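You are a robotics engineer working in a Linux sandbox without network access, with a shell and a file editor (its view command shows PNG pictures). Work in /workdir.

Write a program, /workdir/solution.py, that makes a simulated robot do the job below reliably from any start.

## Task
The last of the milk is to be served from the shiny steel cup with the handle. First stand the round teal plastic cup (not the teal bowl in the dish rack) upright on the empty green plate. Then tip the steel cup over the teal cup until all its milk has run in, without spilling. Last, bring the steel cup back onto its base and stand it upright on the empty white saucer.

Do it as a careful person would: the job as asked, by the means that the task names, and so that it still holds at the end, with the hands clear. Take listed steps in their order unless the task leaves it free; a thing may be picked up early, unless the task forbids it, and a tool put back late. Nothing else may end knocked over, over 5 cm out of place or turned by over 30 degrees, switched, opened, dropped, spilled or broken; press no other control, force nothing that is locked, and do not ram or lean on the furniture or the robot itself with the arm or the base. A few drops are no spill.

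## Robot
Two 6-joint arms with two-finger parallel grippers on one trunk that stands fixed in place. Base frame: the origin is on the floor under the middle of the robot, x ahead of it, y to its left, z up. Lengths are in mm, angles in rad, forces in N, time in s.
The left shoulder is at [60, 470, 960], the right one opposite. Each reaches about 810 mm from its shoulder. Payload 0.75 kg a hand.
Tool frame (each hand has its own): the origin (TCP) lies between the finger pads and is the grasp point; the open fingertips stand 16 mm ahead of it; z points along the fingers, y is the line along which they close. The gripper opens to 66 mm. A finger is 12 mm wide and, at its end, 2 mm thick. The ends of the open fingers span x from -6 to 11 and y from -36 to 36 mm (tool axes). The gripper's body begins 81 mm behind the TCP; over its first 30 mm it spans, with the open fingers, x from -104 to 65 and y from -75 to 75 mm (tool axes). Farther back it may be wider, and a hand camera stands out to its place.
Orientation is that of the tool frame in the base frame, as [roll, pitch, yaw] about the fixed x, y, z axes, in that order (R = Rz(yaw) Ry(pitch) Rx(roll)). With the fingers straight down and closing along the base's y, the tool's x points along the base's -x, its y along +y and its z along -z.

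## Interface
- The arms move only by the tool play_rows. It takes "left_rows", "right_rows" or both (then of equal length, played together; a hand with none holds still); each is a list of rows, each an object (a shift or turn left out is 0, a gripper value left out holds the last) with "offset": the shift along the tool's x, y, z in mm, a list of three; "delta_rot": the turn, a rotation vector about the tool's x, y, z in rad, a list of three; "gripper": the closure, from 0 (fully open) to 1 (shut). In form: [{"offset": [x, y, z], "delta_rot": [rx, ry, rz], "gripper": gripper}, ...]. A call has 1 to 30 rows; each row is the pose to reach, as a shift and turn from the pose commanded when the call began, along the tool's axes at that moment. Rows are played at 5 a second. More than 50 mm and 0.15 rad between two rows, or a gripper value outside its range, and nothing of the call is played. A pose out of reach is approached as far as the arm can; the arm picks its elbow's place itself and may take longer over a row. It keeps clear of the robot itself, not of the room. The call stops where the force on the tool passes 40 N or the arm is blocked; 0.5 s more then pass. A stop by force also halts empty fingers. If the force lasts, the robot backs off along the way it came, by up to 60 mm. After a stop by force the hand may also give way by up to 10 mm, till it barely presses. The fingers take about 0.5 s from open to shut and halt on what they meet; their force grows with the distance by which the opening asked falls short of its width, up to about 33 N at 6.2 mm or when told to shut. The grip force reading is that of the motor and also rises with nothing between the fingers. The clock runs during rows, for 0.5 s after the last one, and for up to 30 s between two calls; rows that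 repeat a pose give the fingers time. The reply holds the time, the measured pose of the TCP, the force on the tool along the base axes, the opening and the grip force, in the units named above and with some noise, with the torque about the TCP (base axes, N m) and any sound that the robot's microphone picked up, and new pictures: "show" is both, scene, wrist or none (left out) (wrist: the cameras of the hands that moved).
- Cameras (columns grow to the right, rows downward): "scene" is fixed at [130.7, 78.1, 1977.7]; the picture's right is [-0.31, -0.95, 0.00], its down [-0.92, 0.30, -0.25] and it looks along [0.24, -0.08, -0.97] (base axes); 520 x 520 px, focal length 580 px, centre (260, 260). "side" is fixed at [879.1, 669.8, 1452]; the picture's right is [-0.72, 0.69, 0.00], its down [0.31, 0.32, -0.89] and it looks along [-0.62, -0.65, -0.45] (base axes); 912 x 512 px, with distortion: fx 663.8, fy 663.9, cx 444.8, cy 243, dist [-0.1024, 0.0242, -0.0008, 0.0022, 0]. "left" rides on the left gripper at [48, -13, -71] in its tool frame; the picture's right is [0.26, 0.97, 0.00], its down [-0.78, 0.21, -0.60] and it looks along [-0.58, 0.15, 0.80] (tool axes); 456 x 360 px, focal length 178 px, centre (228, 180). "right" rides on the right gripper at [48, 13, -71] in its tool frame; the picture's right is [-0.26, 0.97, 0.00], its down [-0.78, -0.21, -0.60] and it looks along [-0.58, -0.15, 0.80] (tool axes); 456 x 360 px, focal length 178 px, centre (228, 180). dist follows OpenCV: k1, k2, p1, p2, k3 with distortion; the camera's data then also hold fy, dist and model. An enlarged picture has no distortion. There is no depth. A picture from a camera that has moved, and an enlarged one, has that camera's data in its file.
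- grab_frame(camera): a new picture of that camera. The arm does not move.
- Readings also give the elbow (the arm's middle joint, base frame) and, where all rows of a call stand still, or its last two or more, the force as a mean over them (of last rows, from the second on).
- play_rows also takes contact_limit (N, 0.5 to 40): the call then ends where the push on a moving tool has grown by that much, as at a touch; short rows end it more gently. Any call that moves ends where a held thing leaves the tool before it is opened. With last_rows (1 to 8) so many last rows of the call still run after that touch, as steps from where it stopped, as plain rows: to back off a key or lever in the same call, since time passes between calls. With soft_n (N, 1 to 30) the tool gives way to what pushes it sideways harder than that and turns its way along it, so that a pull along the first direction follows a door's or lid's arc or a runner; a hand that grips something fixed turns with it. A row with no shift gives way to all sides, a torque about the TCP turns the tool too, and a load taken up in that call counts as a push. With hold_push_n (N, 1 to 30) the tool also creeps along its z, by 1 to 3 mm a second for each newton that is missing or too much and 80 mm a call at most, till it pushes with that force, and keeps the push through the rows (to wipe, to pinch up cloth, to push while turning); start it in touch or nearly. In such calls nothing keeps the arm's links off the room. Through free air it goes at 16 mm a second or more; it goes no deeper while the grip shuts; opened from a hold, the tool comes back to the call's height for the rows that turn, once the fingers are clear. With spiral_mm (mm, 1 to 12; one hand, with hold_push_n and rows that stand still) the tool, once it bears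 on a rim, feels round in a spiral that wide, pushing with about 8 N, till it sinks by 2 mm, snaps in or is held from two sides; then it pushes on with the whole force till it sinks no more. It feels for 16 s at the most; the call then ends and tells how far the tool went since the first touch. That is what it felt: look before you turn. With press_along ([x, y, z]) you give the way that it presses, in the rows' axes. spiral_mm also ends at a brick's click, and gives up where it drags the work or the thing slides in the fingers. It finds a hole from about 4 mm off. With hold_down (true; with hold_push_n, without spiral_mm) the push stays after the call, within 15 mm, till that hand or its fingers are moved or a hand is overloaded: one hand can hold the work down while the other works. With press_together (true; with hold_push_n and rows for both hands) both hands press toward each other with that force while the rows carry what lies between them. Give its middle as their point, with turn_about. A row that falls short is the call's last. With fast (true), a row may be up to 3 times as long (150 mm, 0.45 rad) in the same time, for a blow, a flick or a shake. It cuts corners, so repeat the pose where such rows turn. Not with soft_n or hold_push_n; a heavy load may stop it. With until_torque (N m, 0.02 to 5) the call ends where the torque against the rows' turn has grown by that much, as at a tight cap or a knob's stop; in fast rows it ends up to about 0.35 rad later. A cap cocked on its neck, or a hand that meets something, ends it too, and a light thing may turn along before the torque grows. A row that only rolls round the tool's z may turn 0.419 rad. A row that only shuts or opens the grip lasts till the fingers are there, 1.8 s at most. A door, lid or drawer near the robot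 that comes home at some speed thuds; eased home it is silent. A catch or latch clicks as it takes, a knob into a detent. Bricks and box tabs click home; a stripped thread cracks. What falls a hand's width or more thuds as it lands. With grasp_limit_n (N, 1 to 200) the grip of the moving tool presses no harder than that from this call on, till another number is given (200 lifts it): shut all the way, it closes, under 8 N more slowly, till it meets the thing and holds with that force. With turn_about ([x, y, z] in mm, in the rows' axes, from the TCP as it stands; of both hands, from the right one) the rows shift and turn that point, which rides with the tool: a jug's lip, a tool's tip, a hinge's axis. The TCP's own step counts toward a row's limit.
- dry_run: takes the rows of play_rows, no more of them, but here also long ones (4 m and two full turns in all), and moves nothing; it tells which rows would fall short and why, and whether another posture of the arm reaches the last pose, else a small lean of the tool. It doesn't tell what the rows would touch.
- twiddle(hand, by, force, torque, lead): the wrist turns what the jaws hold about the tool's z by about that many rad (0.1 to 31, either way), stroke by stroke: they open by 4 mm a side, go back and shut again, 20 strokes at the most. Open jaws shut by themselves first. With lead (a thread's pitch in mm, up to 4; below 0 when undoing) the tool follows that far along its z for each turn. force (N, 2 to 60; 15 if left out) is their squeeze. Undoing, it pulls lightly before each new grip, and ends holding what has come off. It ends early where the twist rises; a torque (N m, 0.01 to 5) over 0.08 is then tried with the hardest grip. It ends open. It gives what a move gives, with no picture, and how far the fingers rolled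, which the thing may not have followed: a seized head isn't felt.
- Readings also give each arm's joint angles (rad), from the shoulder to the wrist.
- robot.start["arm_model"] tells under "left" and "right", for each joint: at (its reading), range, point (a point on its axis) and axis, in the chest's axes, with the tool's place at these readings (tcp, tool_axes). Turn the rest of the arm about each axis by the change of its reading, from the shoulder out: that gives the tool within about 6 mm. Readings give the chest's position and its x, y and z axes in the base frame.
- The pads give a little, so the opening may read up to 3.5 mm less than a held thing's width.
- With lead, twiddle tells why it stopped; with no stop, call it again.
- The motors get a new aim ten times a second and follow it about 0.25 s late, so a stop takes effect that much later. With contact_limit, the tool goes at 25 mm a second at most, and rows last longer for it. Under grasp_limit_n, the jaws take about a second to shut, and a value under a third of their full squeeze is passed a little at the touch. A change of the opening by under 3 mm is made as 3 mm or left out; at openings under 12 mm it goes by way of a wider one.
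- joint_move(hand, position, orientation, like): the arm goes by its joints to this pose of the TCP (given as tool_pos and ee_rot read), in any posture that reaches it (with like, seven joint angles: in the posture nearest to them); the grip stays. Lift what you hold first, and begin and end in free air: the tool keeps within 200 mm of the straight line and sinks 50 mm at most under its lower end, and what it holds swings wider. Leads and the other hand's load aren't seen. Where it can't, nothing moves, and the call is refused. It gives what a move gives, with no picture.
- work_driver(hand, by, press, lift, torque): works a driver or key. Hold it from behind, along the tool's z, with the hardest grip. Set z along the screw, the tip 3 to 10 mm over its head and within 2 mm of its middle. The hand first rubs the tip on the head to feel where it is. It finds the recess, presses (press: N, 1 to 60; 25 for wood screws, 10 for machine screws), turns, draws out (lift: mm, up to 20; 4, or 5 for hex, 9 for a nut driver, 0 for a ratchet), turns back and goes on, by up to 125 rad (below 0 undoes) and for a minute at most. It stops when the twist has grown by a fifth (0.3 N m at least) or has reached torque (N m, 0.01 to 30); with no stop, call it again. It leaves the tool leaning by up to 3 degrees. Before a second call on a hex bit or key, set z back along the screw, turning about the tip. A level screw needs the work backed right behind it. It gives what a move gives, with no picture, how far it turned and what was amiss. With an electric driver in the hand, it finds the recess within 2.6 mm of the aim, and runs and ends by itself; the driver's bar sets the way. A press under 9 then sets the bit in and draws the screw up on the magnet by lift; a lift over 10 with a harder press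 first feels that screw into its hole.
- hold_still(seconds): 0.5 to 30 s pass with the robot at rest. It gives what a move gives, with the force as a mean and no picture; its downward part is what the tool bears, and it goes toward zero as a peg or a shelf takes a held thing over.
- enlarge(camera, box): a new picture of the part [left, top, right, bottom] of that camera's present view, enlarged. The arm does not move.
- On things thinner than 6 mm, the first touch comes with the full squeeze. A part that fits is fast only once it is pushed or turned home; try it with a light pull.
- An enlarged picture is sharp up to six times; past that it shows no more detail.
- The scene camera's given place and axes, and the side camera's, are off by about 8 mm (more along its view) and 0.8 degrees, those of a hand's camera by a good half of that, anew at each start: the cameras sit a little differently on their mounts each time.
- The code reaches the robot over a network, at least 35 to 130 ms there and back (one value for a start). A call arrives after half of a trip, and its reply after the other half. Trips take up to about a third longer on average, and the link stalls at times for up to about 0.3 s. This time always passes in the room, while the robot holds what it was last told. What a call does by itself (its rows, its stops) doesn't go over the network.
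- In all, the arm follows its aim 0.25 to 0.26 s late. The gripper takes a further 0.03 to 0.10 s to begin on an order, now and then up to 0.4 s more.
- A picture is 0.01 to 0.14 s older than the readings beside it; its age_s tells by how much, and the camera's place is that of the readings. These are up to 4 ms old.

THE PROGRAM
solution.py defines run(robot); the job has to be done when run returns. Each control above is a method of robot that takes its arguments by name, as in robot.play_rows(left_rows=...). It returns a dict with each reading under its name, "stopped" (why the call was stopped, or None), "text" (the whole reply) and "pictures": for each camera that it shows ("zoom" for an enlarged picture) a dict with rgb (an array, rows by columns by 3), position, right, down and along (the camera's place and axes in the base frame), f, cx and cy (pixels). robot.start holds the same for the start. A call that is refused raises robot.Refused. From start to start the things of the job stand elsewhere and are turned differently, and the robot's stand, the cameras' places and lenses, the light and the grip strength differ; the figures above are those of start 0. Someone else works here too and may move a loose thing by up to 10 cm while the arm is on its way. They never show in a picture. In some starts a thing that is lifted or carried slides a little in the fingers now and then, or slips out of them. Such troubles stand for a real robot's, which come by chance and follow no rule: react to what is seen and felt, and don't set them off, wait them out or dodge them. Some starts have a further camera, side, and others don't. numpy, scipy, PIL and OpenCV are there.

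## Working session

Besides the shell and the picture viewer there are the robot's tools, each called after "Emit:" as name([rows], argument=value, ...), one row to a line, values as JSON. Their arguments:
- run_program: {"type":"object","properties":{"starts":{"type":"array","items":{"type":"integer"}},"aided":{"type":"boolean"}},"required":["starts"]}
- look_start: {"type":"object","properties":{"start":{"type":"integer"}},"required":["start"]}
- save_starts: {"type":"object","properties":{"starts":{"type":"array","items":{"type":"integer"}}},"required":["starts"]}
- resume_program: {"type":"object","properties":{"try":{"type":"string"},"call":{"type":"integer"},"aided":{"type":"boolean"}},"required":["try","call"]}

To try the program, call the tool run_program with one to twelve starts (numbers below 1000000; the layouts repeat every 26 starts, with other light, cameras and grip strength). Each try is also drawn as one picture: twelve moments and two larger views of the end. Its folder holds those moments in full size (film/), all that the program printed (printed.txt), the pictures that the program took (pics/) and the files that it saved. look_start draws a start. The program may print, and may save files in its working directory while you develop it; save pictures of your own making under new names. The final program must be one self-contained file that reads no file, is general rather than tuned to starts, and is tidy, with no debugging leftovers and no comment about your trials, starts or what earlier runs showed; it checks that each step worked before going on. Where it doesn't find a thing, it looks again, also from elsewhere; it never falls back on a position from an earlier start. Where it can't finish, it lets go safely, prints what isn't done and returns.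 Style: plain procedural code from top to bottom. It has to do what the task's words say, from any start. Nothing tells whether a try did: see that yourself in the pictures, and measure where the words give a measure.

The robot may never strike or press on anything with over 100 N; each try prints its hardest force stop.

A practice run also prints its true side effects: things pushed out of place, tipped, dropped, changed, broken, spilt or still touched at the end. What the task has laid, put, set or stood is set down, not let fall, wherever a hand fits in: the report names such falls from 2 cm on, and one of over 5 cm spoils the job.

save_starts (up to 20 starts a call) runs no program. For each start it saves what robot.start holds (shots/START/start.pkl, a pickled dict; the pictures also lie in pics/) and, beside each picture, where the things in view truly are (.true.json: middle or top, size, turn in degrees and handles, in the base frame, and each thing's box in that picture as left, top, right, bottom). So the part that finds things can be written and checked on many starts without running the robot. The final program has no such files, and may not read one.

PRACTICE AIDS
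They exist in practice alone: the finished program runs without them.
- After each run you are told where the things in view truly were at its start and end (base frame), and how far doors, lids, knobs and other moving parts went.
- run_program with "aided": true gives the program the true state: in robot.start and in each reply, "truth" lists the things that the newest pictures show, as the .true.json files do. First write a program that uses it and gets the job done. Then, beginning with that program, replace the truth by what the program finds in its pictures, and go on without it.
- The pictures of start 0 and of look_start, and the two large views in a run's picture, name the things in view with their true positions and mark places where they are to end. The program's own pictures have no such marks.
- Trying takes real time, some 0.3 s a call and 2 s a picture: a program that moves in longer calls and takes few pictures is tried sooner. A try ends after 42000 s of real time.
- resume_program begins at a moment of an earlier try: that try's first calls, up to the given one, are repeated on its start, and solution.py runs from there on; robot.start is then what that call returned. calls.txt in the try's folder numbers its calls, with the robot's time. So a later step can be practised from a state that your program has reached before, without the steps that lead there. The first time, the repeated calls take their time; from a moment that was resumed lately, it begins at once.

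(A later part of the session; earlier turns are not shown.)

```bash
cd /workdir; cat dev/p2.py
```

```text
# ---------------------------------------------------------------- pictures

def project(picture, points):
    d = points - picture["position"]
    depth = np.maximum(d @ picture["along"], 1.0)
    return np.stack([picture["cx"] + picture["f"] * (d @ picture["right"]) / depth,
                     picture["cy"] + picture["f"] * (d @ picture["down"]) / depth], -1)


def pixels_per_mm(picture, point):
    return picture["f"] / max((point - picture["position"]) @ picture["along"], 1.0)


def moved_camera(picture, T):
    axes = {name: T[:3, :3] @ picture[name] for name in ("right", "down", "along")}
    return dict(picture, position=at(T, np.asarray(picture["position"])), **axes)


def lens(camera):
    """The camera's data as it stands now."""
    return state["lens"][camera] if camera == "scene" else moved_camera(state["lens"][camera], tool_pose(camera))


def middle(kind, T):
    return at(T, SHAPES[kind]["outline"][-1][1] / 2 * UP)


def blot(picture, points):
    hull = cv2.convexHull(np.clip(project(picture, points), -9999, 9999).astype(np.int32))
    cv2.fillConvexPoly(picture["mask"], hull, 0)
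    cv2.polylines(picture["mask"], [hull], True, 0, int(picture["f"] / 45) % 30 + 1)


def snap(camera, around, radius=None):
    """A picture, enlarged to that radius round a point if one is given. Its mask is 0 where the robot is in the way."""
    view = lens(camera)
    if radius is None:
        picture = state["robot"].grab_frame(camera=camera)["pictures"][camera]
    else:
        size = np.array(view["rgb"].shape[1::-1])
        uv = project(view, around + radius * np.vstack([circle(np.cos(a), np.sin(a), n=8) for a in (-1.2, -0.6, 0, 0.6, 1.2)]))
        low, high = np.clip(uv.min(0), 0, size).astype(int), np.clip(uv.max(0), 0, size).astype(int)
        if np.min(high - low) < 20:
            return None
        picture = state["robot"].enlarge(camera=camera, box=low.tolist() + high.tolist())["pictures"]["zoom"]
    picture = dict(picture, position=view["position"], mask=np.ones(picture["rgb"].shape[:2], np.float32))
    for hand in SIDE:
        if hand == camera:
            for s in (-1, 1):
                blot(picture, at(tool_pose(hand), (FINGER + opening_of(hand) / 2 * Y) * [1, s, 1]))
            continue
        for point, r in zip(*balls(hand, tool_pose(hand), opening_of(hand))):
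            if 60 < (point - view["position"]) @ view["along"] < (around - view["position"]) @ view["along"] + 20:
                centre = np.clip(project(picture, point), -9999, 9999).astype(int).tolist()
                size = (r + 18 * (camera == "scene")) * pixels_per_mm(picture, point)
                cv2.circle(picture["mask"], centre, int(size), 0, -1)
    return picture


def sample(image, uv):
    grid = uv.reshape(-1, uv.shape[-2], 2).astype(np.float32)
    values = cv2.remap(image, grid[..., 0], grid[..., 1], cv2.INTER_LINEAR, borderMode=cv2.BORDER_CONSTANT)
    return values.reshape(uv.shape[:-1] + image.shape[2:])


def visible(picture, uv):
    inside = np.all((uv > 3) & (uv < np.array(picture["mask"].shape[::-1]) - 4), axis=-1)
    return inside & (sample(picture["mask"], uv) > 0.5)


def tint(kind, picture, blur):
    if (kind, blur) not in picture:
        mix = np.log(picture["rgb"].astype(np.float32) + 20) @ np.float32(SHAPES[kind]["paint"])
        picture[kind, blur] = cv2.GaussianBlur(mix, (0, 0), blur)
    return picture[kind, blur]


def slopes(kind, picture, scale):
    """The directions in which the picture's tint rises, as vectors of length 1 where an edge is clear."""
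    blur = max(0.7, 2 ** (round(2 * np.log2(0.8 * scale)) / 2))
    if (kind, blur, "slopes") not in picture:
        image = tint(kind, picture, blur)
        g = np.dstack([cv2.Sobel(image, cv2.CV_32F, 1, 0), cv2.Sobel(image, cv2.CV_32F, 0, 1)]) * np.float32(blur / 8)
        g /= np.sqrt((g * g).sum(2, keepdims=True) + np.float32(0.012 ** 2))
        picture[kind, blur, "slopes"] = g * picture["mask"][..., None]
    return picture[kind, blur, "slopes"]


# ---------------------------------------------------------------- fitting a thing's edges to a picture

def pieces(line_3d, line_2d, n, sign):
    s = np.r_[0, np.cumsum(np.linalg.norm(np.diff(line_2d, axis=0), axis=1))]
    points = np.stack([np.interp(np.linspace(0, s[-1], n + 1), s, line_3d[:, i]) for i in range(3)], 1)
    return np.column_stack([points[:-1], points[1:], np.full(n, sign)])


def body_edges(kind, T, picture):
    """A thing's outline and rings as the camera sees them: rows of start, end (in its own axes) and sign."""
    shape, body = SHAPES[kind], skin(kind)
    uv = project(picture, at(T, body))
    order = cv2.convexHull(uv.astype(np.float32), returnPoints=False).ravel()
    order = np.r_[order, order[0]]
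    edges = [pieces(body[order], uv[order], 120, shape["sign"])]
    for radius, height, sign in shape["rings"]:
        steep = unit(at(inv(T), picture["position"]) - height * UP)[2]
        if steep > 0.1:
            ring = circle(radius, height, shape["oval"])[np.r_[0, 71:-1:-1]]
            edges.append(pieces(ring, project(picture, at(T, ring)), min(int(110 * steep), 60), sign))
    return np.vstack(edges)


def handle_edges(T, picture):
    eye, edges = at(inv(T), picture["position"]), []
    radii, heights = np.array(SHAPES["pot"]["outline"]).T
    for a, b in zip(HANDLE[:-1], HANDLE[1:]):
        side = HANDLE_RADIUS * unit(np.cross(b - a, a - eye))
        n = int(np.linalg.norm(np.cross(b - a, unit(a - eye))) / 3) + 1
        for s in (side, -side):
            points = a + s + np.linspace(0.1, 0.9, n + 1)[:, None] * (b - a)
            ray = points[:-1, None] + np.arange(3, 140, 4)[:, None] * unit(eye - a)
            inside = np.hypot(ray[..., 0], ray[..., 1]) < np.interp(ray[..., 2], heights, radii, left=0, right=0)
            edges.append(np.column_stack([points[:-1], points[1:], np.zeros(n)])[~inside.any(1)])
    return np.vstack(edges)


def all_edges(kind, T, picture, handle):
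    edges = body_edges(kind, T, picture)
    return np.vstack([edges, handle_edges(T, picture)]) if kind == "pot" and handle else edges


def laid_out(edges, T, picture):
    """The edges' middles in the room, and their runs and outward normals in the picture."""
    a, b = at(T, edges[:, :3]), at(T, edges[:, 3:6])
    run = project(picture, b) - project(picture, a)
    return (a + b) / 2, run, run[:, ::-1] * [1, -1] / np.maximum(np.linalg.norm(run, axis=1), 1e-6)[:, None]


def agreement(kind, edges, T, picture, shifts=np.zeros((1, 3))):
    """For each shift of the thing and each edge, how well the picture has an edge there: -1 to 1."""
    points, _, normal = laid_out(edges, T, picture)
    g = sample(slopes(kind, picture, pixels_per_mm(picture, T[:3, 3])), project(picture, shifts[:, None] + points))
    inward = -g[..., 0] * normal[:, 0] - g[..., 1] * normal[:, 1]
    across = g[..., 0] * normal[:, 1] - g[..., 1] * normal[:, 0]
    return np.where(edges[:, 6] == 0, inward ** 2 - across ** 2, edges[:, 6] * inward * np.abs(inward))


def quality(kind, T, picture, handle):
    edges = all_edges(kind, T, picture, handle)
    seen = visible(picture, project(picture, laid_out(edges, T, picture)[0]))
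    return agreement(kind, edges, T, picture).sum() / max(seen.sum(), 0.55 * len(edges))


def coloured(kind, T, picture):
    """Whether the picture has the thing's colour just inside its outline."""
    uv = project(picture, at(T, body_edges(kind, T, picture)[:120, :3]))
    uv = uv.mean(0) + SHAPES[kind]["inset"] * (uv - uv.mean(0))
    r, g, b = sample(picture["rgb"], uv)[visible(picture, uv)].T + 10.0
    grey = np.maximum(np.maximum(r, g), b) < 1.4 * np.minimum(np.minimum(r, g), b)
    right = {"cup": (g > 1.35 * r) & (b > 1.35 * r) & (b > 0.85 * g), "plate": (g > 1.15 * r) & (g > 1.15 * b),
             "saucer": grey & (g > 125), "pot": grey}[kind]
    return np.sum(~right) <= 0.45 * len(right)


def likely(kind, T, picture, shifts, count, handle):
    """The few shifts of a pose that fit the picture best, as (score, pose)."""
    score = agreement(kind, all_edges(kind, T, picture, handle)[::2], T, picture, shifts).mean(1)
    found = []
    for _ in range(count):
        i = np.argmax(score)
        found.append((score[i], shift(shifts[i]) @ T))
        score[np.linalg.norm(shifts - shifts[i], axis=1) < 9] = -1
    return found


def edge_offsets(kind, picture, uv, run, normal, sign, reach):
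    """How far along its normal the picture's edge lies from each piece, and how strong it is."""
    s = np.arange(-np.ceil(reach) - 1, np.ceil(reach) + 1.1, 0.5)
    across = uv[:, None] + s[:, None] * normal[:, None]
    profile = sum(sample(tint(kind, picture, 0.7), across + k * run[:, None]) for k in (-0.33, 0, 0.33)) / 3
    usable = visible(picture, across[:, [0, -1]]).all(1)[:, None]
    fall = cv2.blur((profile[:, :-2] - profile[:, 2:]) * usable, (1, 5)) * usable
    g = np.where(sign[:, None] == 0, np.abs(fall), np.maximum(fall * sign[:, None], 0))
    peak = g[:, 1:-1] * ((g[:, 1:-1] >= g[:, :-2]) & (g[:, 1:-1] > g[:, 2:]))
    i, k = np.arange(len(uv)), np.argmax(peak * np.exp(-(s[2:-2] / reach) ** 2), 1)
    left, centre, right = g[i, k], g[i, k + 1], g[i, k + 2]
    return s[k + 2] + 0.25 * np.clip((right - left) / np.maximum(2 * centre - left - right, 1e-6), -1, 1), peak[i, k]


def refine(kind, start, picture, handle, depth, tilt, spin):
    """Draws a pose onto the picture's edges; depth (mm), tilt and spin (rad) say how far it may be off in these."""
    pivot = middle(kind, start)
    scale, ray = pixels_per_mm(picture, pivot), unit(pivot - picture["position"])
    prior = np.zeros((6, 6))
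    prior[:3, :3] = np.eye(3) / 30 ** 2 + np.outer(ray, ray) / depth ** 2
    prior[3:, 3:] = start[:3, :3] @ np.diag(1 / np.array([tilt, tilt, spin]) ** 2) @ start[:3, :3].T
    x, T = np.zeros(6), start
    for reach in np.maximum(scale * np.array([4, 3, 2, 1.5, 1.2, 1.2]), 1.5):
        edges = all_edges(kind, T, picture, handle)
        points, run, normal = laid_out(edges, T, picture)
        uv = project(picture, points)
        offset, strength = edge_offsets(kind, picture, uv, run, normal, edges[:, 6], reach)
        nudges = [axis + 0 * points for axis in np.eye(3)] + [np.cross(axis, points - pivot - x[:3]) for axis in np.eye(3)]
        J = np.column_stack([((project(picture, points + 0.001 * d) - uv) * normal).sum(1) / 0.001 for d in nudges])
        dx = np.zeros(6)
        for _ in range(4):
            w = strength / (strength + 0.04) / (1 + ((offset - J @ dx) / (0.35 * reach)) ** 2) ** 2 / max(scale, 1) ** 2
            dx = np.linalg.solve(J.T @ (w[:, None] * J) + prior, J.T @ (w * offset) - prior @ x)
        x += dx
        T = shift(x[:3]) @ turn_about(pivot, x[3:]) @ start
    return T


def with_handle(T, picture):
    """The pot's pose turned about its axis till the handle fits, or None if no handle stands out."""
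    angles, score = np.radians(np.arange(0, 360, 3.0)), []
    for angle in angles:
        turned = T @ turn(angle * UP)
        edges = handle_edges(turned, picture)
        score.append(agreement("pot", edges, turned, picture).sum() / np.sqrt(len(edges) + 20) if len(edges) else 0)
    best = np.argmax(score)
    rival = np.max(np.array(score)[np.cos(angles - angles[best]) < np.cos(0.5)])
    return T @ turn(angles[best] * UP) if score[best] > max(1.3, 1.2 * rival) else None


def shifts_round(point, picture, reach):
    """A grid of shifts, as fine across the view and along it as the picture can tell apart."""
    view = point - picture["position"]
    grid = np.arange(-reach, reach + 0.1, max(1.6, reach / 25, 1.1 / pixels_per_mm(picture, point)))
    deep = min(reach + 2, 30)
    n = min(round(deep / (0.025 * np.linalg.norm(view))), 5)
    depths = np.arange(-n, n + 1) * deep / max(n, 1)
    return np.stack(np.meshgrid(grid, grid, depths), -1).reshape(-1, 3) @ frame(point, view, picture["down"])[:3, :3].T


def best_near(kind, guess, picture, reach, handle, tilt, spin):
    """Tries shaken starts within reach of a guess, then close round the best so far. Straying counts against a pose."""
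    ray, spread = unit(middle(kind, guess) - picture["position"]), np.array([tilt, tilt, spin])
    best, chosen = -np.inf, guess
    for k, shake in enumerate(SHAKES):
        centre, span, count = (guess, reach, 3) if k < 3 else (chosen, min(reach, 5), 1)
        pivot = middle(kind, centre)
        centre = turn_about(pivot, centre[:3, :3] @ (shake * spread / 2)) @ centre
        for _, T in likely(kind, centre, picture, shifts_round(pivot, picture, span), count, handle):
            for _ in range(2):
                T = refine(kind, T, picture, handle, min(reach, 15), 0.7 * tilt, min(0.6 * spin, 0.2))
                stray = np.r_[rotation(inv(guess) @ T) / spread, (middle(kind, T) - middle(kind, guess)) @ ray / reach]
                score = quality(kind, T, picture, handle) - 0.015 * stray @ stray
                if score > best:
                    best, chosen = score, T
        if k == 2 and best < 0.15:
            break
    return chosen


def fit(kind, guess, picture, reach, turned, tilt):
    """The best pose within reach of a guess and its quality. turned: the guess's turn about its axis can be trusted."""
    T = best_near(kind, guess, picture, reach, turned, tilt, 2.0 if kind == "cup" and not turned else tilt / 2)
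    if kind == "pot" and not turned and quality(kind, T, picture, False) > 0.25:
        handled = with_handle(T, picture)
        if handled is None:
            return 0.0, T
        T = best_near(kind, handled, picture, 5, True, 0.03, 0.12)
    return quality(kind, T, picture, True) * (1 if coloured(kind, T, picture) else 0.7), T


def portrait(camera, kind, T, margin, behind):
    """An enlarged picture of a thing. behind: None, or the kind and pose of another thing that hides part of it."""
    picture = snap(camera, middle(kind, T), SHAPES[kind]["size"] + margin)
    if picture is not None and behind is not None:
        blot(picture, at(behind[1], skin(behind[0], 24)))
    return picture


def sight(camera, kind, guess, reach, turned=False, tilt=0.06, behind=None, strict=1.0):
    """The pose of a thing near a guess as this camera sees it, or None. After a miss, a hand's camera asks less."""
    if camera != "scene":
        strict = min(strict, max(1 - 0.06 * state["missed"].count(kind), 0.8))
    picture = portrait(camera, kind, guess, reach, behind)
    score, T = (0, None) if picture is None else fit(kind, guess, picture, reach, turned, tilt)
    return T if score > SHAPES[kind]["sure"] * strict else None


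def still_there(camera, kind, T, behind):
    picture = portrait(camera, kind, T, 6, behind)
    return picture is not None and fit(kind, T, picture, 4, True, 0.02)[0] > 0.5 * SHAPES[kind]["sure"]


def search(camera, kind, low, high):
    """Looks for an upright thing anywhere between two corners on the counter; its pose or None."""
    picture = snap(camera, np.r_[(low + high) / 2, COUNTER])
    tile, heights = (160, [0]) if camera == "scene" else (70, [-22, 0, 22])
    found = []
    for x in np.arange(low[0] + tile / 2, high[0] + tile / 2, tile):
        for y in np.arange(low[1] + tile / 2, high[1] + tile / 2, tile):
            T = upright([x, y, COUNTER])
            scale = pixels_per_mm(picture, T[:3, 3])
            if scale < 2 and visible(picture, project(picture, at(T, circle(0.6 * tile, 30, n=8)))).any():
                grid = np.arange(-tile / 2, tile / 2, max(2.0, 1.1 / scale))
                found += likely(kind, T, picture, np.stack(np.meshgrid(grid, grid, heights), -1).reshape(-1, 3), 3, False)
    tried = []
    for score, T in sorted(found, key=lambda f: -f[0])[:25]:
        if len(tried) < 4 and score > 0.12 and coloured(kind, T, picture) and all(apart(T, t) > 30 for t in tried):
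            tried.append(T)
            T = sight(camera, kind, T, 20, tilt=0.03 if camera == "scene" else 0.06)
            if T is not None:
                return T
    return None


def search_round(hand, kind, spot, reach):
    return search(hand, kind, np.maximum(spot - reach, WORK_AREA[0]), np.minimum(spot + reach, WORK_AREA[1]))


def calibrate(hand):
    """Finds where the hand's camera truly sits, from its fingertips, seen against two different backgrounds."""
    shots = []
    for tool in (shift([380, SIDE[hand] * 350, 1110]) @ pointing(-0.4 * SIDE[hand], 1.45), None):
        park(hand) if tool is None else travel(hand, tool)
        shots.append(state["robot"].enlarge(camera=hand, box=[114, 90, 342, 270])["pictures"]["zoom"])
    view = moved_camera(shots[1], inv(tool_pose(hand)))
    bright = cv2.GaussianBlur(np.maximum(shots[0]["rgb"], shots[1]["rgb"]).max(2).astype(np.float32), (0, 0), 0.7)
    rows, columns = np.indices(bright.shape)
    A, b, half = np.zeros((3, 3)), np.zeros(3), opening_of(hand) / 2
    for s in (-1, 1):
        tip, beyond = project(view, np.array([[11, s * (half + 1), 16], [12, s * (half + 0.5), 16]]))
        near = np.hypot(columns - tip[0], rows - tip[1]) < 0.22 * view["f"]
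        dark, light = np.percentile(bright[near], [4, 70])
        blob = ((bright < dark + 0.35 * (light - dark)) & near).astype(np.uint8)
        count, labels, stats, _ = cv2.connectedComponentsWithStats(cv2.morphologyEx(blob, cv2.MORPH_OPEN, np.ones((3, 3))))
        if count < 2:
            return
        finger = np.argwhere(labels == 1 + np.argmax(stats[1:, 4]))[:, ::-1]
        out = finger @ unit(beyond - tip)
        u, v = (finger[out > out.max() - 1].mean(0) - [view["cx"], view["cy"]]) / view["f"]
        ray = unit(view["along"] + u * view["right"] + v * view["down"])
        across = np.eye(3) - np.outer(ray, ray)
        A, b = A + across, b + across @ [7.7, s * (half + 0.45), 16.2]
    position = np.linalg.solve(A, b)
    if np.linalg.norm(position - view["position"]) < 15:
        state["lens"][hand]["position"] = position


# ---------------------------------------------------------------- knowing where things are

def note(kind, T):
    """Remembers a thing as standing upright where it was seen, on the counter or in a dish."""
    dishes = [dish for dish in ("plate", "saucer") if kind in ("cup", "pot") and dish in world]
    height = COUNTER + WELL * any(apart(T, world[dish]) < 60 for dish in dishes)
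    world[kind] = upright([T[0, 3], T[1, 3], height], yaw(T))


def looking(hand, heading, pitch, point, distance):
    """The tool pose from which its camera sees a point at that distance, between the fingers."""
    ray = distance * unit(np.array([-0.21, 0.13 * SIDE[hand], 0.97]))
    return shift(point) @ pointing(heading, pitch) @ shift(-ray - state["lens"][hand]["position"])


def overlook(hands, point, distance):
    """Brings the camera of one of these hands steeply over a point, and tells which."""
    options = []
    for hand in hands:
        for pitch in np.arange(0.5, 1.25, 0.1):
            tool = looking(hand, bearing(point - SHOULDER[hand]), pitch, point, distance)
            far = np.linalg.norm(point - SHOULDER[hand]) / 500
            options.append((cost(hand, [tool], opening=66.0) - 2 * pitch + far, (hand, tool)))
    choice = cheapest(options)[1]
    if choice is None:
        raise Trouble("no hand's camera can be brought over the place")
    travel(*choice)
    return choice[0]


def find(kind):
    """Looks for a thing where it last was, then all over the scene picture, then with the hands' cameras."""
    doubted = state["missed"].count(kind) % 3 == 2
    strict = 1.0 if kind == "pot" and not state["poured"] else 0.9
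    T = sight("scene", kind, world[kind], 25, tilt=0.03, strict=strict) if kind in world and not doubted else None
    if T is None and not doubted:
        T = search("scene", kind, *WORK_AREA)
    if T is not None:
        ray = middle(kind, T) - lens("scene")["position"]
        T = shift(ray * (COUNTER + WELL / 2 - T[2, 3]) / ray[2]) @ T
    spots = [world[kind][:2, 3]] if kind in world else []
    for spot in spots + [(600, 100), (600, -200), (380, 220), (380, -220), (700, 150), (700, -300)]:
        if T is None:
            hand = overlook(SIDE, np.r_[spot, COUNTER + 30], 310)
            T = search_round(hand, kind, np.array(spot), 210)
            park(hand)
    if T is None:
        state["missed"].append(kind)
        raise Trouble(f"the {NAMES[kind]} is not to be seen standing on the counter")
    note(kind, T)


def stands_on(kind, dish):
    return kind in world and dish in world and apart(world[kind], world[dish]) < {"cup": 30, "pot": 18}[kind]


def milk_in_cup():
    """Whether the teal cup is white inside, as far as the scene camera sees into it."""
    picture = portrait("scene", "cup", world["cup"], 10, None)
    uv = project(picture, at(world["cup"], np.vstack([circle(r, 20) for r in (6, 12, 18)])))
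    red, green, _ = sample(picture["rgb"], uv)[visible(picture, uv)].T
    return np.sum(red > 0.75 * green) >= len(red) / 3
```

```bash
cd /workdir; cat dev/p3.py
```

```text
# ---------------------------------------------------------------- grasps and plans

def rim_grip(kind, around, side, flip, slant, depth, radius, lead, price):
    """One finger inside the wall and one outside; the slant leans the hand along the wall for a longer reach."""
    (low_r, low_z), (top_r, top_z) = SHAPES[kind]["outline"][-2:]
    out, along, slant = compass(around), side * compass(around + np.pi / 2), np.radians(slant)
    down = unit((low_r - top_r) * out + (low_z - top_z) * UP)
    tip = top_z * UP + radius * out + depth * down + lead * along
    grasp = frame(tip, np.cos(slant) * down + np.sin(slant) * along, flip * np.cross(down, along))
    return {"kind": kind, "grasp": grasp @ shift([-2.5, 0, -16]), "way": (depth + 22) * down,
            "opening": 30.0 if kind == "cup" else 26.0, "side": 0, "cost": price}


def handle_grip(side, swing=-0.1):
    """One finger through the handle, the other outside its upright bar. Side 1 has the pot to the hand's right."""
    fingers = np.cos(0.54) * compass(side * (swing - np.pi / 2)) - np.sin(0.54) * UP
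    grasp = frame(np.array([72.4, 0, 52.3]), fingers, np.cross(HANDLE[1] - HANDLE[2], fingers))
    return {"kind": "pot", "grasp": grasp @ shift([-1.8, 0, -7.0]), "way": 34 * fingers, "opening": 22.0,
            "side": side, "cost": 4 * (swing + 0.1) ** 2}


def rim_grips(kind):
    grips = [rim_grip(kind, around, side, flip, *shape) for around in np.radians(np.arange(0, 360, 15))
             for shape in RIM_GRIPS[kind] for side in ((1, -1) if shape[0] else (1,)) for flip in (1, -1)]
    return [grip for grip in grips if grip["grasp"][2, 0] < 0.3]


def handle_grips():
    return [handle_grip(side, swing) for side in (1, -1) for swing in (-0.36, -0.23, -0.1, 0.03, 0.16)]


def approach(grip, thing):
    """The tool's poses on its way in: for a close look, at the ready and in the grasp."""
    ready = thing @ shift(-grip["way"]) @ grip["grasp"]
    return [raised(ready @ shift(-32 * UP), 10), ready, thing @ grip["grasp"]]


def own(grip):
    return ("pot", "handle") if grip["kind"] == "pot" else ("cup",)


def taking_cost(hand, grip, thing):
    tools = approach(grip, thing)
    if inverse(hand, tools[-1])[3] * grip["side"] < -0.8:
        return np.inf
    price = grip["cost"] + cost(hand, tools, own(grip) if grip["side"] else (grip["kind"],), grip["opening"])
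    if price < np.inf:
        view = moved_camera(state["lens"][hand], tools[1])
        rim = project(view, at(thing, circle(*SHAPES[grip["kind"]]["outline"][-1], n=24)))
        price += 3 * np.mean(np.any((rim < 0) | (rim > view["rgb"].shape[1::-1]), axis=1)) ** 2
        price += 4 * max(1 - min(slack(inverse(hand, tool))[2] for tool in tools[1:]) / 0.4, 0) ** 2
        price += sum(other == hand and steps(tool, tools[-1], 30, 0.2) == 1 for other, tool in state["failed"])
    return price


def ways_to_take(grips):
    """(cost, hand, grip) for those of the grips that an arm can take now, the cheapest first."""
    options = [(taking_cost(hand, grip, world[grip["kind"]]), hand, grip) for hand in SIDE for grip in grips]
    return sorted((o for o in options if o[0] < np.inf), key=lambda o: o[0])


def overload(hand, grip, things):
    """By how much the shoulder's burden passes its strength, at the worst of these poses of the held thing."""
    if grip["kind"] == "cup":
        return -np.inf
    return max(burden(hand, T @ grip["grasp"], T) for T in things) - state["strength"]


def holding_cost(hand, grip, things):
    """The cost of holding the thing up in these poses. By the handle, the forearm has to stay rolled to one side."""
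    tools, spare = [T @ grip["grasp"] for T in things], -overload(hand, grip, things)
    joints = np.array([inverse(hand, tool) for tool in tools])
    if spare < 0 or np.min(joints[:, 3] * grip["side"]) < 0:
        return np.inf
    stretch = max(1 - joints[:, 2].min(), 0) / (0.4 if grip["kind"] == "cup" else 0.15)
    return cost(hand, tools, own(grip), grip["opening"]) + max(1 - spare / 25, 0) ** 2 + stretch ** 2


def sliding_cost(hand, grip, start, goal):
    way = between(start, goal, 25, 0.3)
    if min(body_room("pot", T) for T in way) < min(8, body_room("pot", start) - 1):
        return np.inf
    tools = [T @ grip["grasp"] for T in [start] + way] + [approach(grip, goal)[1]]
    return cost(hand, tools, own(grip), grip["opening"])


def lifting_place(hand, grip, pot):
    """The cost and the pose to which a far pot is first drawn along the counter, so that the shoulder can lift it."""
    for far in range(0, 200, 15):
        options = []
        for way in SLIDES:
            place = pot[:3, 3] + far * compass(way)
            goal = upright(place, yaw(pot) + bearing(place - SHOULDER[hand]) - bearing(pot[:3, 3] - SHOULDER[hand]))
            spare = -overload(hand, grip, [goal])
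            if spare > 6:
                options.append((far / 70 + sliding_cost(hand, grip, pot, goal) - min(spare, 20) / 200, goal))
        if cheapest(options)[1] is not None:
            return cheapest(options)
    return np.inf, None


def best_stand(hand, grip, dish):
    """The cost and the pose of the thing when it is stood in a dish, turned as suits the arm."""
    thing, place, options = world[grip["kind"]], world[dish][:3, 3] + WELL * UP, []
    straight = yaw(thing) - bearing(thing[:3, 3] - SHOULDER[hand]) + bearing(place - SHOULDER[hand])
    for swing in np.radians(np.arange(-180, 180, 12) if grip["side"] else np.arange(-84, 85, 12)):
        T = upright(place, straight + swing)
        options.append((holding_cost(hand, grip, [T, raised(T, 45)]) + (0.02 if grip["side"] else 0.2) * swing ** 2, T))
    return cheapest(options)


def tipped(grasp, cup, heading, tilt, gap):
    """The pot's pose with its lip a little past the cup's middle and its lowest point that gap above the cup's rim."""
    T = turn(-np.radians(tilt) * Y)
    T = turn((heading - bearing((T @ grasp)[:3, 2])) * UP) @ T
    place = cup + LIP_AHEAD * np.cross(UP, T[:3, 1]) - at(T, LIP)
    place[2] = cup[2] + SHAPES["cup"]["outline"][-1][1] + gap - at(T, skin("pot", 24))[:, 2].min()
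    return shift(place) @ T


def pour_poses(grip, cup, heading):
    return [tipped(grip["grasp"], cup, heading, tilt, gap) for tilt, gap, _ in POUR[:3] + POUR[4:]]


def best_pour(hand, grip):
    """The cost of pouring, and the heading of the hand for it."""
    cup = world["cup"][:3, 3]
    headings = bearing(cup - SHOULDER[hand]) + grip["side"] * np.radians(np.arange(16, 95, 8))
    return cheapest((holding_cost(hand, grip, pour_poses(grip, cup, heading)), heading) for heading in headings)


def serving_cost(hand, grip):
    """The cost of what is left to do once the pot is held by its handle. The other hand can take over after pouring."""
    stand = best_stand(hand, grip, "saucer")[0]
    return stand if state["poured"] else best_pour(hand, grip)[0] + min(stand, 6)


def serving_costs():
    return {(hand, side): serving_cost(hand, handle_grip(side)) for hand in SIDE for side in (1, -1)}


def free_places(kind, ways, distances):
    """Poses near where the thing stood in which it would touch nothing, each with a cost for how much they differ."""
    thing = world[kind]
    here = np.r_[thing[:2, 3], COUNTER]
    for place in [here] + [here + far * compass(way) for way in ways for far in distances]:
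        for swing in np.radians(np.arange(-168, 170, 12)):
            goal = upright(place, yaw(thing) + swing)
            if place[0] > 330 and body_room(kind, goal) > min(14, body_room(kind, thing) - 1):
                yield 0.15 * swing ** 2 + apart(goal, thing) / 250, goal


def with_outlook(places):
    """Adds to each of the pot's places the cost of going on from there."""
    later = serving_costs()
    for change, goal in places:
        prices = []
        for (hand, side), rest in later.items():
            grip = handle_grip(side)
            taking = taking_cost(hand, grip, goal) + max(overload(hand, grip, [goal]) + 10, 0) / 30
            half_way = 8 - 3 * np.cos(yaw(goal) - bearing(goal[:3, 3] - SHOULDER[hand]) - 2.25 * side)
            prices.append(min(rest, 30) + min(taking, half_way))
        yield change + min(prices), goal


def turning_plan():
    """The cheapest way to turn the pot on the counter till its handle is at hand: cost, and hand, grip and goal."""
    takes = ways_to_take(rim_grips("pot") + handle_grips())[:80]
    goals = list(with_outlook(free_places("pot", SLIDES, (45, 90, 135))))
    plans = [(first + rest, hand, grip, goal) for first, hand, grip in takes for rest, goal in goals]
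    best = (np.inf, None)
    for bound, hand, grip, goal in sorted(plans, key=lambda plan: plan[0]):
        if bound >= best[0]:
            break
        if slack(inverse(hand, goal @ grip["grasp"])).min() > 0:
            best = cheapest([best, (bound + sliding_cost(hand, grip, world["pot"], goal), (hand, grip, goal))])
    return best


# ---------------------------------------------------------------- taking, carrying and putting down

def closer_look(hand, kind, thing, reach, turned):
    """The thing as the hand's own camera sees it, provided that it stands about as was thought."""
    tilt, strict = (0.06, 1.0) if reach > 20 else (0.045, 0.88)
    seen = sight(hand, kind, thing, reach, turned, tilt, strict=strict)
    if seen is None and not turned:
        seen = sight(hand, kind, thing, reach, True, tilt)
    if seen is None or tilt_of(seen) > 11:
        state["missed"].append(kind)
        raise Trouble(f"the {NAMES[kind]} is not where it was")
    if apart(seen, thing) > 50 or kind == "pot" and np.cos(yaw(seen) - yaw(thing)) < np.cos(0.35):
        note(kind, seen)
        state["fresh"] = kind
        raise Trouble(f"the {NAMES[kind]} does not stand as it did")
    return seen


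def home_in(hand, kind, seen, tool, reach, tolerances):
    """Looks from a tool pose, given in the thing's axes, and again from the corrected one, till two looks agree."""
    for within in tolerances:
        settle(hand, seen @ tool, max(tolerances[0], 3.5))
        before, seen = seen, closer_look(hand, kind, seen, reach, True)
        if np.linalg.norm(middle(kind, seen) - middle(kind, before)) < within:
            return seen
    raise Trouble(f"the looks at the {NAMES[kind]} do not agree")


def take(hand, grip):
    """Goes in by three looks, each nearer than the last, and closes the fingers."""
    kind, origin = grip["kind"], world[grip["kind"]]
    state["failed"].append((hand, origin @ grip["grasp"]))
    overlook([hand], middle(kind, origin), 250)
    seen = closer_look(hand, kind, origin, 45, False)
    seen = upright(seen[:3, 3], yaw(seen))
    skew = turn((yaw(origin) - yaw(seen)) * UP if kind == "cup" else 0 * UP)
    look, ready, _ = approach(grip, skew)
    travel(hand, seen @ look)
    seen = home_in(hand, kind, seen, look, 32, (11, 11, 14))
    open_to(hand, grip["opening"])
    state["retreat"] = (hand, -0.3 * seen[:3, :3] @ skew[:3, :3] @ grip["way"])
    line(hand, seen @ ready, 10)
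    seen = home_in(hand, kind, seen, ready, 12, (2.5, 2.5, 3.5, 5))
    thing = seen @ skew
    tool = thing @ grip["grasp"]
    state["retreat"] = (hand, -thing[:3, :3] @ grip["way"])
    line(hand, shift(0.3 * state["retreat"][1]) @ tool, 7)
    line(hand, tool, 4)
    settle(hand, tool, 3.5)
    for _ in range(3):
        open_to(hand, 0, grasp_limit_n=14 if kind == "cup" else 200)
        if not (grip["side"] and 4.5 < opening_of(hand) < ON_PADS):
            break
        open_to(hand, grip["opening"] - 4)
        line(hand, tool_pose(hand) @ shift(-5 * UP), 3)
    tool = tool_pose(hand)
    thing = turn_about(tool[:3, 3], -lean(thing)) @ thing
    state["held"] = dict(grip, hand=hand, grasp=inv(thing) @ tool, level=thing[2, 3] - origin[2, 3])
    state["held"].update(width=opening_of(hand), aloft=False, sag=0)
    state["retreat"] = None
    check_hold()
    state["failed"].pop()


def holding():
    held = state["held"]
    return opening_of(held["hand"]) > (4.5 if held["side"] else 0.8)


def check_hold():
    """A handle that has slid lets the pot sag, so it is gripped anew, unless the milk is already running."""
    held = state["held"]
    if not holding():
        raise Trouble(f"the {NAMES[held['kind']]} is not in the fingers")
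    slid = held["side"] and abs(opening_of(held["hand"]) - held["width"]) > 1.2
    if slid and not held["sag"] and tilt_of(held_pose()) < 72:
        held["sag"] = SAG
        raise Trouble("the steel cup has slid in the fingers")


def held_pose():
    held = state["held"]
    return tool_pose(held["hand"]) @ inv(held["grasp"])


def headroom(thing):
    """How far the held thing and its arm would stay from all else, with the thing in this pose."""
    held = state["held"]
    thing = raised(thing, -held["level"] - held["sag"])
    return min(body_room(held["kind"], thing), clearance(held["hand"], thing @ held["grasp"], own(held)))


def slide(goal):
    """Moves the held pot along the counter; by the rim just clear of it where the arm can, since dragging tips it."""
    held, start = state["held"], held_pose()
    first, last = (raised(T, 0 if held["side"] else 10) for T in (start, raised(goal, held["level"])))
    way = between(start, first, 4, 1) + between(first, last, 4, 0.04)
    trace(held["hand"], [T @ held["grasp"] for T in way])
    note("pot", held_pose())
    check_hold()


def carry(goal):
    """Takes what is held to a pose, as low over the counter as the things on it allow."""
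    held, start = state["held"], held_pose()
    hand, grasp, level = held["hand"], held["grasp"], held["level"] + held["sag"]
    options = []
    for height in LIFT + np.array([0, 15, 35, 60, 90]):
        first, last = (raised(T, max(COUNTER + level + height - T[2, 3], 0)) for T in (start, goal))
        first = upright(first[:3, 3], yaw(first))
        for early in (0.5, 0.8, 0.2):
            midway = upright((first[:3, 3] + last[:3, 3]) / 2, yaw(first)) @ turn(early * rotation(inv(first) @ last))
            way = [first] + between(first, midway, 14, 0.07) + between(midway, last, 14, 0.07)
            joints = np.array([inverse(hand, T @ grasp) for T in way])
            if slack(joints).min() > -0.08 and np.abs(np.diff(joints, axis=0)).max() < 0.6:
                tight = max(22 - min(headroom(T) for T in way[::2]), 0)
                strain = max(overload(hand, held, way[1:] or way), 0) / 3
                options.append((height / 100 + tight + strain + abs(early - 0.5), way))
    way = cheapest(options, 20)[1]
    if way is None:
        raise Trouble(f"there is no clear way for the {NAMES[held['kind']]}")
    held["aloft"] = True
    line(hand, way[0] @ grasp, 6)
    settle(hand, way[0] @ grasp, 5)
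    check_hold()
    trace(hand, [T @ grasp for T in way[1:] + between(way[-1], goal, 8, 0.05)])
    settle(hand, goal @ grasp, 4)
    check_hold()


def back_off():
    """Draws the hand back the way it came, lifts it by the shoulder, and opens it."""
    (hand, way), state["retreat"] = state["retreat"], None
    start = tool_pose(hand)
    out = [inverse(hand, tool) for tool in between(start, shift(1.15 * way) @ start, 7, 0.1)]
    follow(hand, out + [out[-1] - [0, lift, 0, 0, 0, 0] for lift in (0.02, 0.045, 0.07, 0.09)])
    open_to(hand, 66)


def let_go():
    held = state["held"]
    state["retreat"], state["held"] = (held["hand"], -held_pose()[:3, :3] @ held["way"]), None
    open_to(held["hand"], held["opening"] + 2)
    back_off()


def put_down(spot):
    """Lowers what is held till the arm no longer sinks, so that it stands before the fingers open."""
    held = state["held"]
    hand, bottom = held["hand"], spot[2, 3] - (2 if held["kind"] == "cup" else 18)
    line(hand, raised(spot, max(held_pose()[2, 3] - spot[2, 3] - 11, -2)) @ held["grasp"], 4)
    short = 0.0
    for _ in range(24):
        before = held_pose()[2, 3]
        if short > 5.5 or before < bottom:
            break
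        try:
            line(hand, shift(-3 * UP) @ tool_pose(hand), 3)
        except Stopped:
            break
        short = max(short + 2.3 - (before - held_pose()[2, 3]), 0)
    note(held["kind"], held_pose())
    let_go()


def put_back():
    """Stands what is held on the counter, near where it was taken from, so that the job can go on from there."""
    held = state["held"]
    hand, kind, thing = held["hand"], held["kind"], held_pose()
    if not held["aloft"]:
        put_down(upright(thing[:3, 3], yaw(thing)))
        return
    places = free_places(kind, np.radians(np.arange(90, 271, 30)), (45, 90, 140, 220))
    options = [(price + holding_cost(hand, held, [goal, raised(goal, LIFT)]), goal)
               for price, goal in (with_outlook(places) if kind == "pot" else places)]
    best = (np.inf, world[kind])
    for price, goal in sorted(options, key=lambda o: o[0]):
        if price < best[0]:
            way = [raised(T, LIFT) @ held["grasp"] for T in between(raised(thing, -held["level"]), goal, 100, 0.6)]
            best = min(best, (price + cost(hand, way, own(held), held["opening"]), goal), key=lambda o: o[0])
    spot = raised(best[1], held["level"])
    carry(raised(spot, LIFT + held["sag"]))
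    put_down(spot)


# ---------------------------------------------------------------- one hand's camera guides the other hand

def post_watch(things, point, away=np.zeros(3)):
    """Brings the free hand's camera to where it will see the held thing in these poses; if it can, not along away."""
    held = state["held"]
    eye, options = OTHER[held["hand"]], []
    points, radii = map(np.concatenate, zip(*(balls(held["hand"], T @ held["grasp"]) for T in things)))
    for heading in bearing(point - SHOULDER[eye]) + np.radians(np.arange(-75, 76, 15)):
        for pitch, distance in ((0.7, 280), (0.9, 280), (1.1, 280), (0.7, 340), (0.9, 340), (0.6, 420), (0.8, 420)):
            tool = looking(eye, heading, pitch, point, distance)
            mine, my_radii = balls(eye, tool, 66.0)
            if np.min(np.linalg.norm(mine[:, None] - points, axis=2) - my_radii[:, None] - radii) < 50:
                continue
            ray = unit(at(tool, state["lens"][eye]["position"]) - point)
            aside = np.linalg.norm(np.cross(points - point, ray), axis=1) - radii
            hidden = np.sum(np.maximum(1 - aside[(points - point) @ ray > 30] / 70, 0) ** 2) / len(things)
            price = hidden + distance / 200 + abs(pitch - 0.85) + max(compass(heading) @ away, 0)
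            options.append((price + cost(eye, [tool], opening=66.0), tool))
    tool = cheapest(options)[1]
    if tool is None:
        raise Trouble("the free hand finds no place to watch from")
    travel(eye, tool)
    state["watch"] = None


def guide(base, place):
    """Sees how the held thing lies to its base, which the holding arm takes to be at place.

    Corrects the grasp for how the thing has turned in the fingers, and returns the corrected place.
    """
    held, thing, known = state["held"], held_pose(), state["watch"]
    eye, kind = OTHER[held["hand"]], held["kind"]
    guess = raised(thing, -held["level"]) if known is None else standing(known) @ shift(-place) @ thing
    reach, strict = (65, 1.0) if known is None else (20, 0.75)
    seen = sight(eye, kind, guess, reach, kind == "pot", 0.12, strict=strict)
    if seen is None:
        state["missed"].append(kind)
        held["sag"] = SAG
        raise Trouble(f"the {NAMES[kind]} is not seen in the hand")
    if known is None:
        known = state["watch"] = sight(eye, base, world[base], 55, behind=(kind, seen), strict=0.85)
    elif not still_there(eye, base, known, (kind, seen)):
        known = None
    if known is None:
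        moved = search_round(eye, base, world[base][:2, 3], 140)
        if moved is not None:
            note(base, moved)
        raise Trouble(f"the {NAMES[base]} is not where it was")
    relative, tool = inv(standing(known)) @ seen, tool_pose(held["hand"])
    if kind == "cup":
        relative = relative @ turn((yaw(thing) - yaw(relative)) * UP)
    thing = turn_about(tool[:3, 3], rotation(relative @ inv(thing))) @ thing
    held["grasp"] = inv(thing) @ tool
    place = thing[:3, 3] - relative[:3, 3]
    # A picture tells least about the distance along its view, so that is weighed against the height the arm reads.
    ray = unit(middle(kind, seen) - lens(eye)["position"])
    miss = place[2] - world[base][2, 3] - held["level"]
    if abs(miss) > 32:
        raise Trouble(f"the {NAMES[kind]} is not seen where the hand holds it")
    return place - ray * miss * ray[2] / (ray[2] ** 2 + 0.8)


def stand_on(dish):
    """Stands what is held in the middle of a dish, and checks that it stays there."""
    held = state["held"]
    hand, kind = held["hand"], held["kind"]
    park(OTHER[hand])
    spot = best_stand(hand, held, dish)[1]
    if spot is None:
        raise Trouble(f"the {hand} arm does not reach the {NAMES[dish]}")
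    place = world[dish][:3, 3] + held["level"] * UP
    carry(upright(place + 52 * UP, yaw(spot)))
    post_watch([spot, raised(spot, 40)], spot[:3, 3] + 40 * UP)
    within = 8 if kind == "cup" else 3.5
    for _ in range(5):
        place = guide(dish, place)
        spot = upright(place + WELL * UP, yaw(spot))
        if steps(held_pose(), raised(spot, 15), within + 2, 0.06) == 1 and apart(held_pose(), spot) < within:
            break
        across = raised(spot, max(held_pose()[2, 3] - spot[2, 3] - 12, 15))
        way = between(held_pose(), across, 6, 0.04) + between(across, raised(spot, 15), 6, 1)
        trace(hand, [T @ held["grasp"] for T in way])
        settle(hand, raised(spot, 15) @ held["grasp"])
    put_down(spot)
    guess = standing(state["watch"]) @ upright(WELL * UP, yaw(spot))
    seen = sight(OTHER[hand], kind, guess, 25, kind == "pot", strict=0.85)
    if seen is None or seen[:3, 2] @ guess[:3, 2] < np.cos(0.2):
        raise Trouble(f"the {NAMES[kind]} is not seen upright on the {NAMES[dish]}")


# ---------------------------------------------------------------- the job

def tip(cup, heading, start, end, rows):
    """Goes evenly from one (tilt, gap) over the cup to another."""
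    held = state["held"]
    stages = np.linspace(start, end, rows + 1)[1:]
    trace(held["hand"], [tipped(held["grasp"], cup, heading, *stage) @ held["grasp"] for stage in stages])
    check_hold()


def pour():
    """Tips the pot low over the cup, briskly enough for a steady stream, till well past where it is empty."""
    held = state["held"]
    hand, heading = held["hand"], best_pour(held["hand"], held)[1]
    if heading is None:
        raise Trouble(f"the {hand} arm does not reach the teal cup")
    poses = pour_poses(held, world["cup"][:3, 3], heading)
    cup = world["cup"][:3, 3] + held["level"] * UP
    carry(raised(poses[0], held["level"]))
    post_watch(poses, world["cup"][:3, 3] + 80 * UP, np.cross(UP, poses[2][:3, 1]))
    cup = guide("cup", cup)
    try:
        for start, end in zip(POUR, POUR[1:]):
            tip(cup, heading, start[:2], end[:2], end[2])
            cup = guide("cup", cup)
            if not 70 < end[0] < 115:
                settle(hand, tipped(held["grasp"], cup, heading, *end[:2]) @ held["grasp"], 3)
        state["reading"] = state["robot"].hold_still(seconds=4)
        state["poured"] = tilt_of(held_pose()) > 115
    finally:
        if holding():
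            tilt = tilt_of(held_pose())
            tip(cup, heading, (tilt, 12), (tilt, 30), 4)
            tip(cup, heading, (tilt, 30), (0, 50), int(tilt / 4) + 1)
    if not state["poured"]:
        raise Trouble("the steel cup was not tipped far enough")


def cup_to_plate():
    takes = ways_to_take(rim_grips("cup"))[:40]
    choice = cheapest((price + best_stand(hand, grip, "plate")[0], (hand, grip)) for price, hand, grip in takes)[1]
    if choice is None:
        raise Trouble("neither arm reaches both the teal cup and the green plate")
    take(*choice)
    stand_on("plate")


def serve():
    """Takes the pot by its handle, pours if that is still to do and stands it on the saucer; or first turns it."""
    price, choice = cheapest((first + lifting_place(hand, grip, world["pot"])[0] + serving_cost(hand, grip), (hand, grip))
                             for first, hand, grip in ways_to_take(handle_grips()))
    if price > min(serving_costs().values()) + 1.5:
        turning_price, turning = turning_plan()
        if turning_price + 1.5 + state["turns"] < price:
            hand, grip, goal = turning
            take(hand, grip)
            state["turns"] += 1
            slide(goal)
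            put_back()
            return
    if choice is None:
        raise Trouble("neither arm can take the steel cup and do the rest with it")
    take(*choice)
    held = state["held"]
    pot = raised(held_pose(), -held["level"])
    nearer = lifting_place(held["hand"], held, pot)[1]
    if nearer is None:
        raise Trouble("the steel cup stands too far away to be lifted")
    if apart(nearer, pot) > 5:
        slide(nearer)
    if not state["poured"]:
        pour()
    stand_on("saucer")


def clear_hands():
    """Puts back what is still held and takes both hands away from the things."""
    if state["held"]:
        hand = state["held"]["hand"]
        open_to(hand, 0)
        if holding():
            park(OTHER[hand])
            put_back()
        else:
            let_go()
    if state["retreat"]:
        back_off()
    for hand in SIDE:
        park(hand)


def undone():
    checks = [(stands_on("cup", "plate"), "the teal cup does not stand on the green plate"),
              (state["poured"], "the milk is not poured"),
              (stands_on("pot", "saucer"), "the steel cup does not stand on the saucer")]
    return [words for done, words in checks if not done]


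def give_up(robot):
    """Lets go as safely as can be: where it is held, if the thing can't be put back."""
    for attempt in range(4):
        try:
            if attempt > 1 and state["held"]:
                thing = held_pose()
                put_down(upright(np.r_[thing[:2, 3], COUNTER + state["held"]["level"]], yaw(thing)))
            clear_hands()
            return
        except (Trouble, robot.Refused) as trouble:
            print("The hands are not yet clear, because", trouble)


def run(robot):
    world.clear()
    state.update(robot=robot, reading=robot.start, held=None, retreat=None, watch=None, poured=False, turns=0)
    state.update(missed=[], failed=[], fresh=None, strength=STRENGTH, drift={hand: np.zeros(6) for hand in SIDE})
    state["lens"] = {hand: moved_camera(robot.start["pictures"][hand], inv(tool_pose(hand))) for hand in SIDE}
    state["lens"]["scene"] = robot.start["pictures"]["scene"]
    uncalibrated = list(SIDE)
    for _ in range(20):
        try:
            while uncalibrated:
                calibrate(uncalibrated.pop())
            clear_hands()
            for kind in ("plate", "saucer", "cup", "pot"):
                if kind != state["fresh"]:
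                    find(kind)
            state["fresh"] = None
            if not stands_on("cup", "plate"):
                cup_to_plate()
            elif undone():
                serve()
            elif milk_in_cup():
                print("Done: the milk is in the teal cup on the green plate, and the steel cup stands on the saucer.")
                return
            else:
                print("Not done: the steel cup has been emptied, but no milk is to be seen in the teal cup.")
                return
        except (Trouble, robot.Refused) as trouble:
            print("Trying again, because", trouble)
    give_up(robot)
    print("Not done:", "; ".join(undone()) or "the last look at the result is missing")
```

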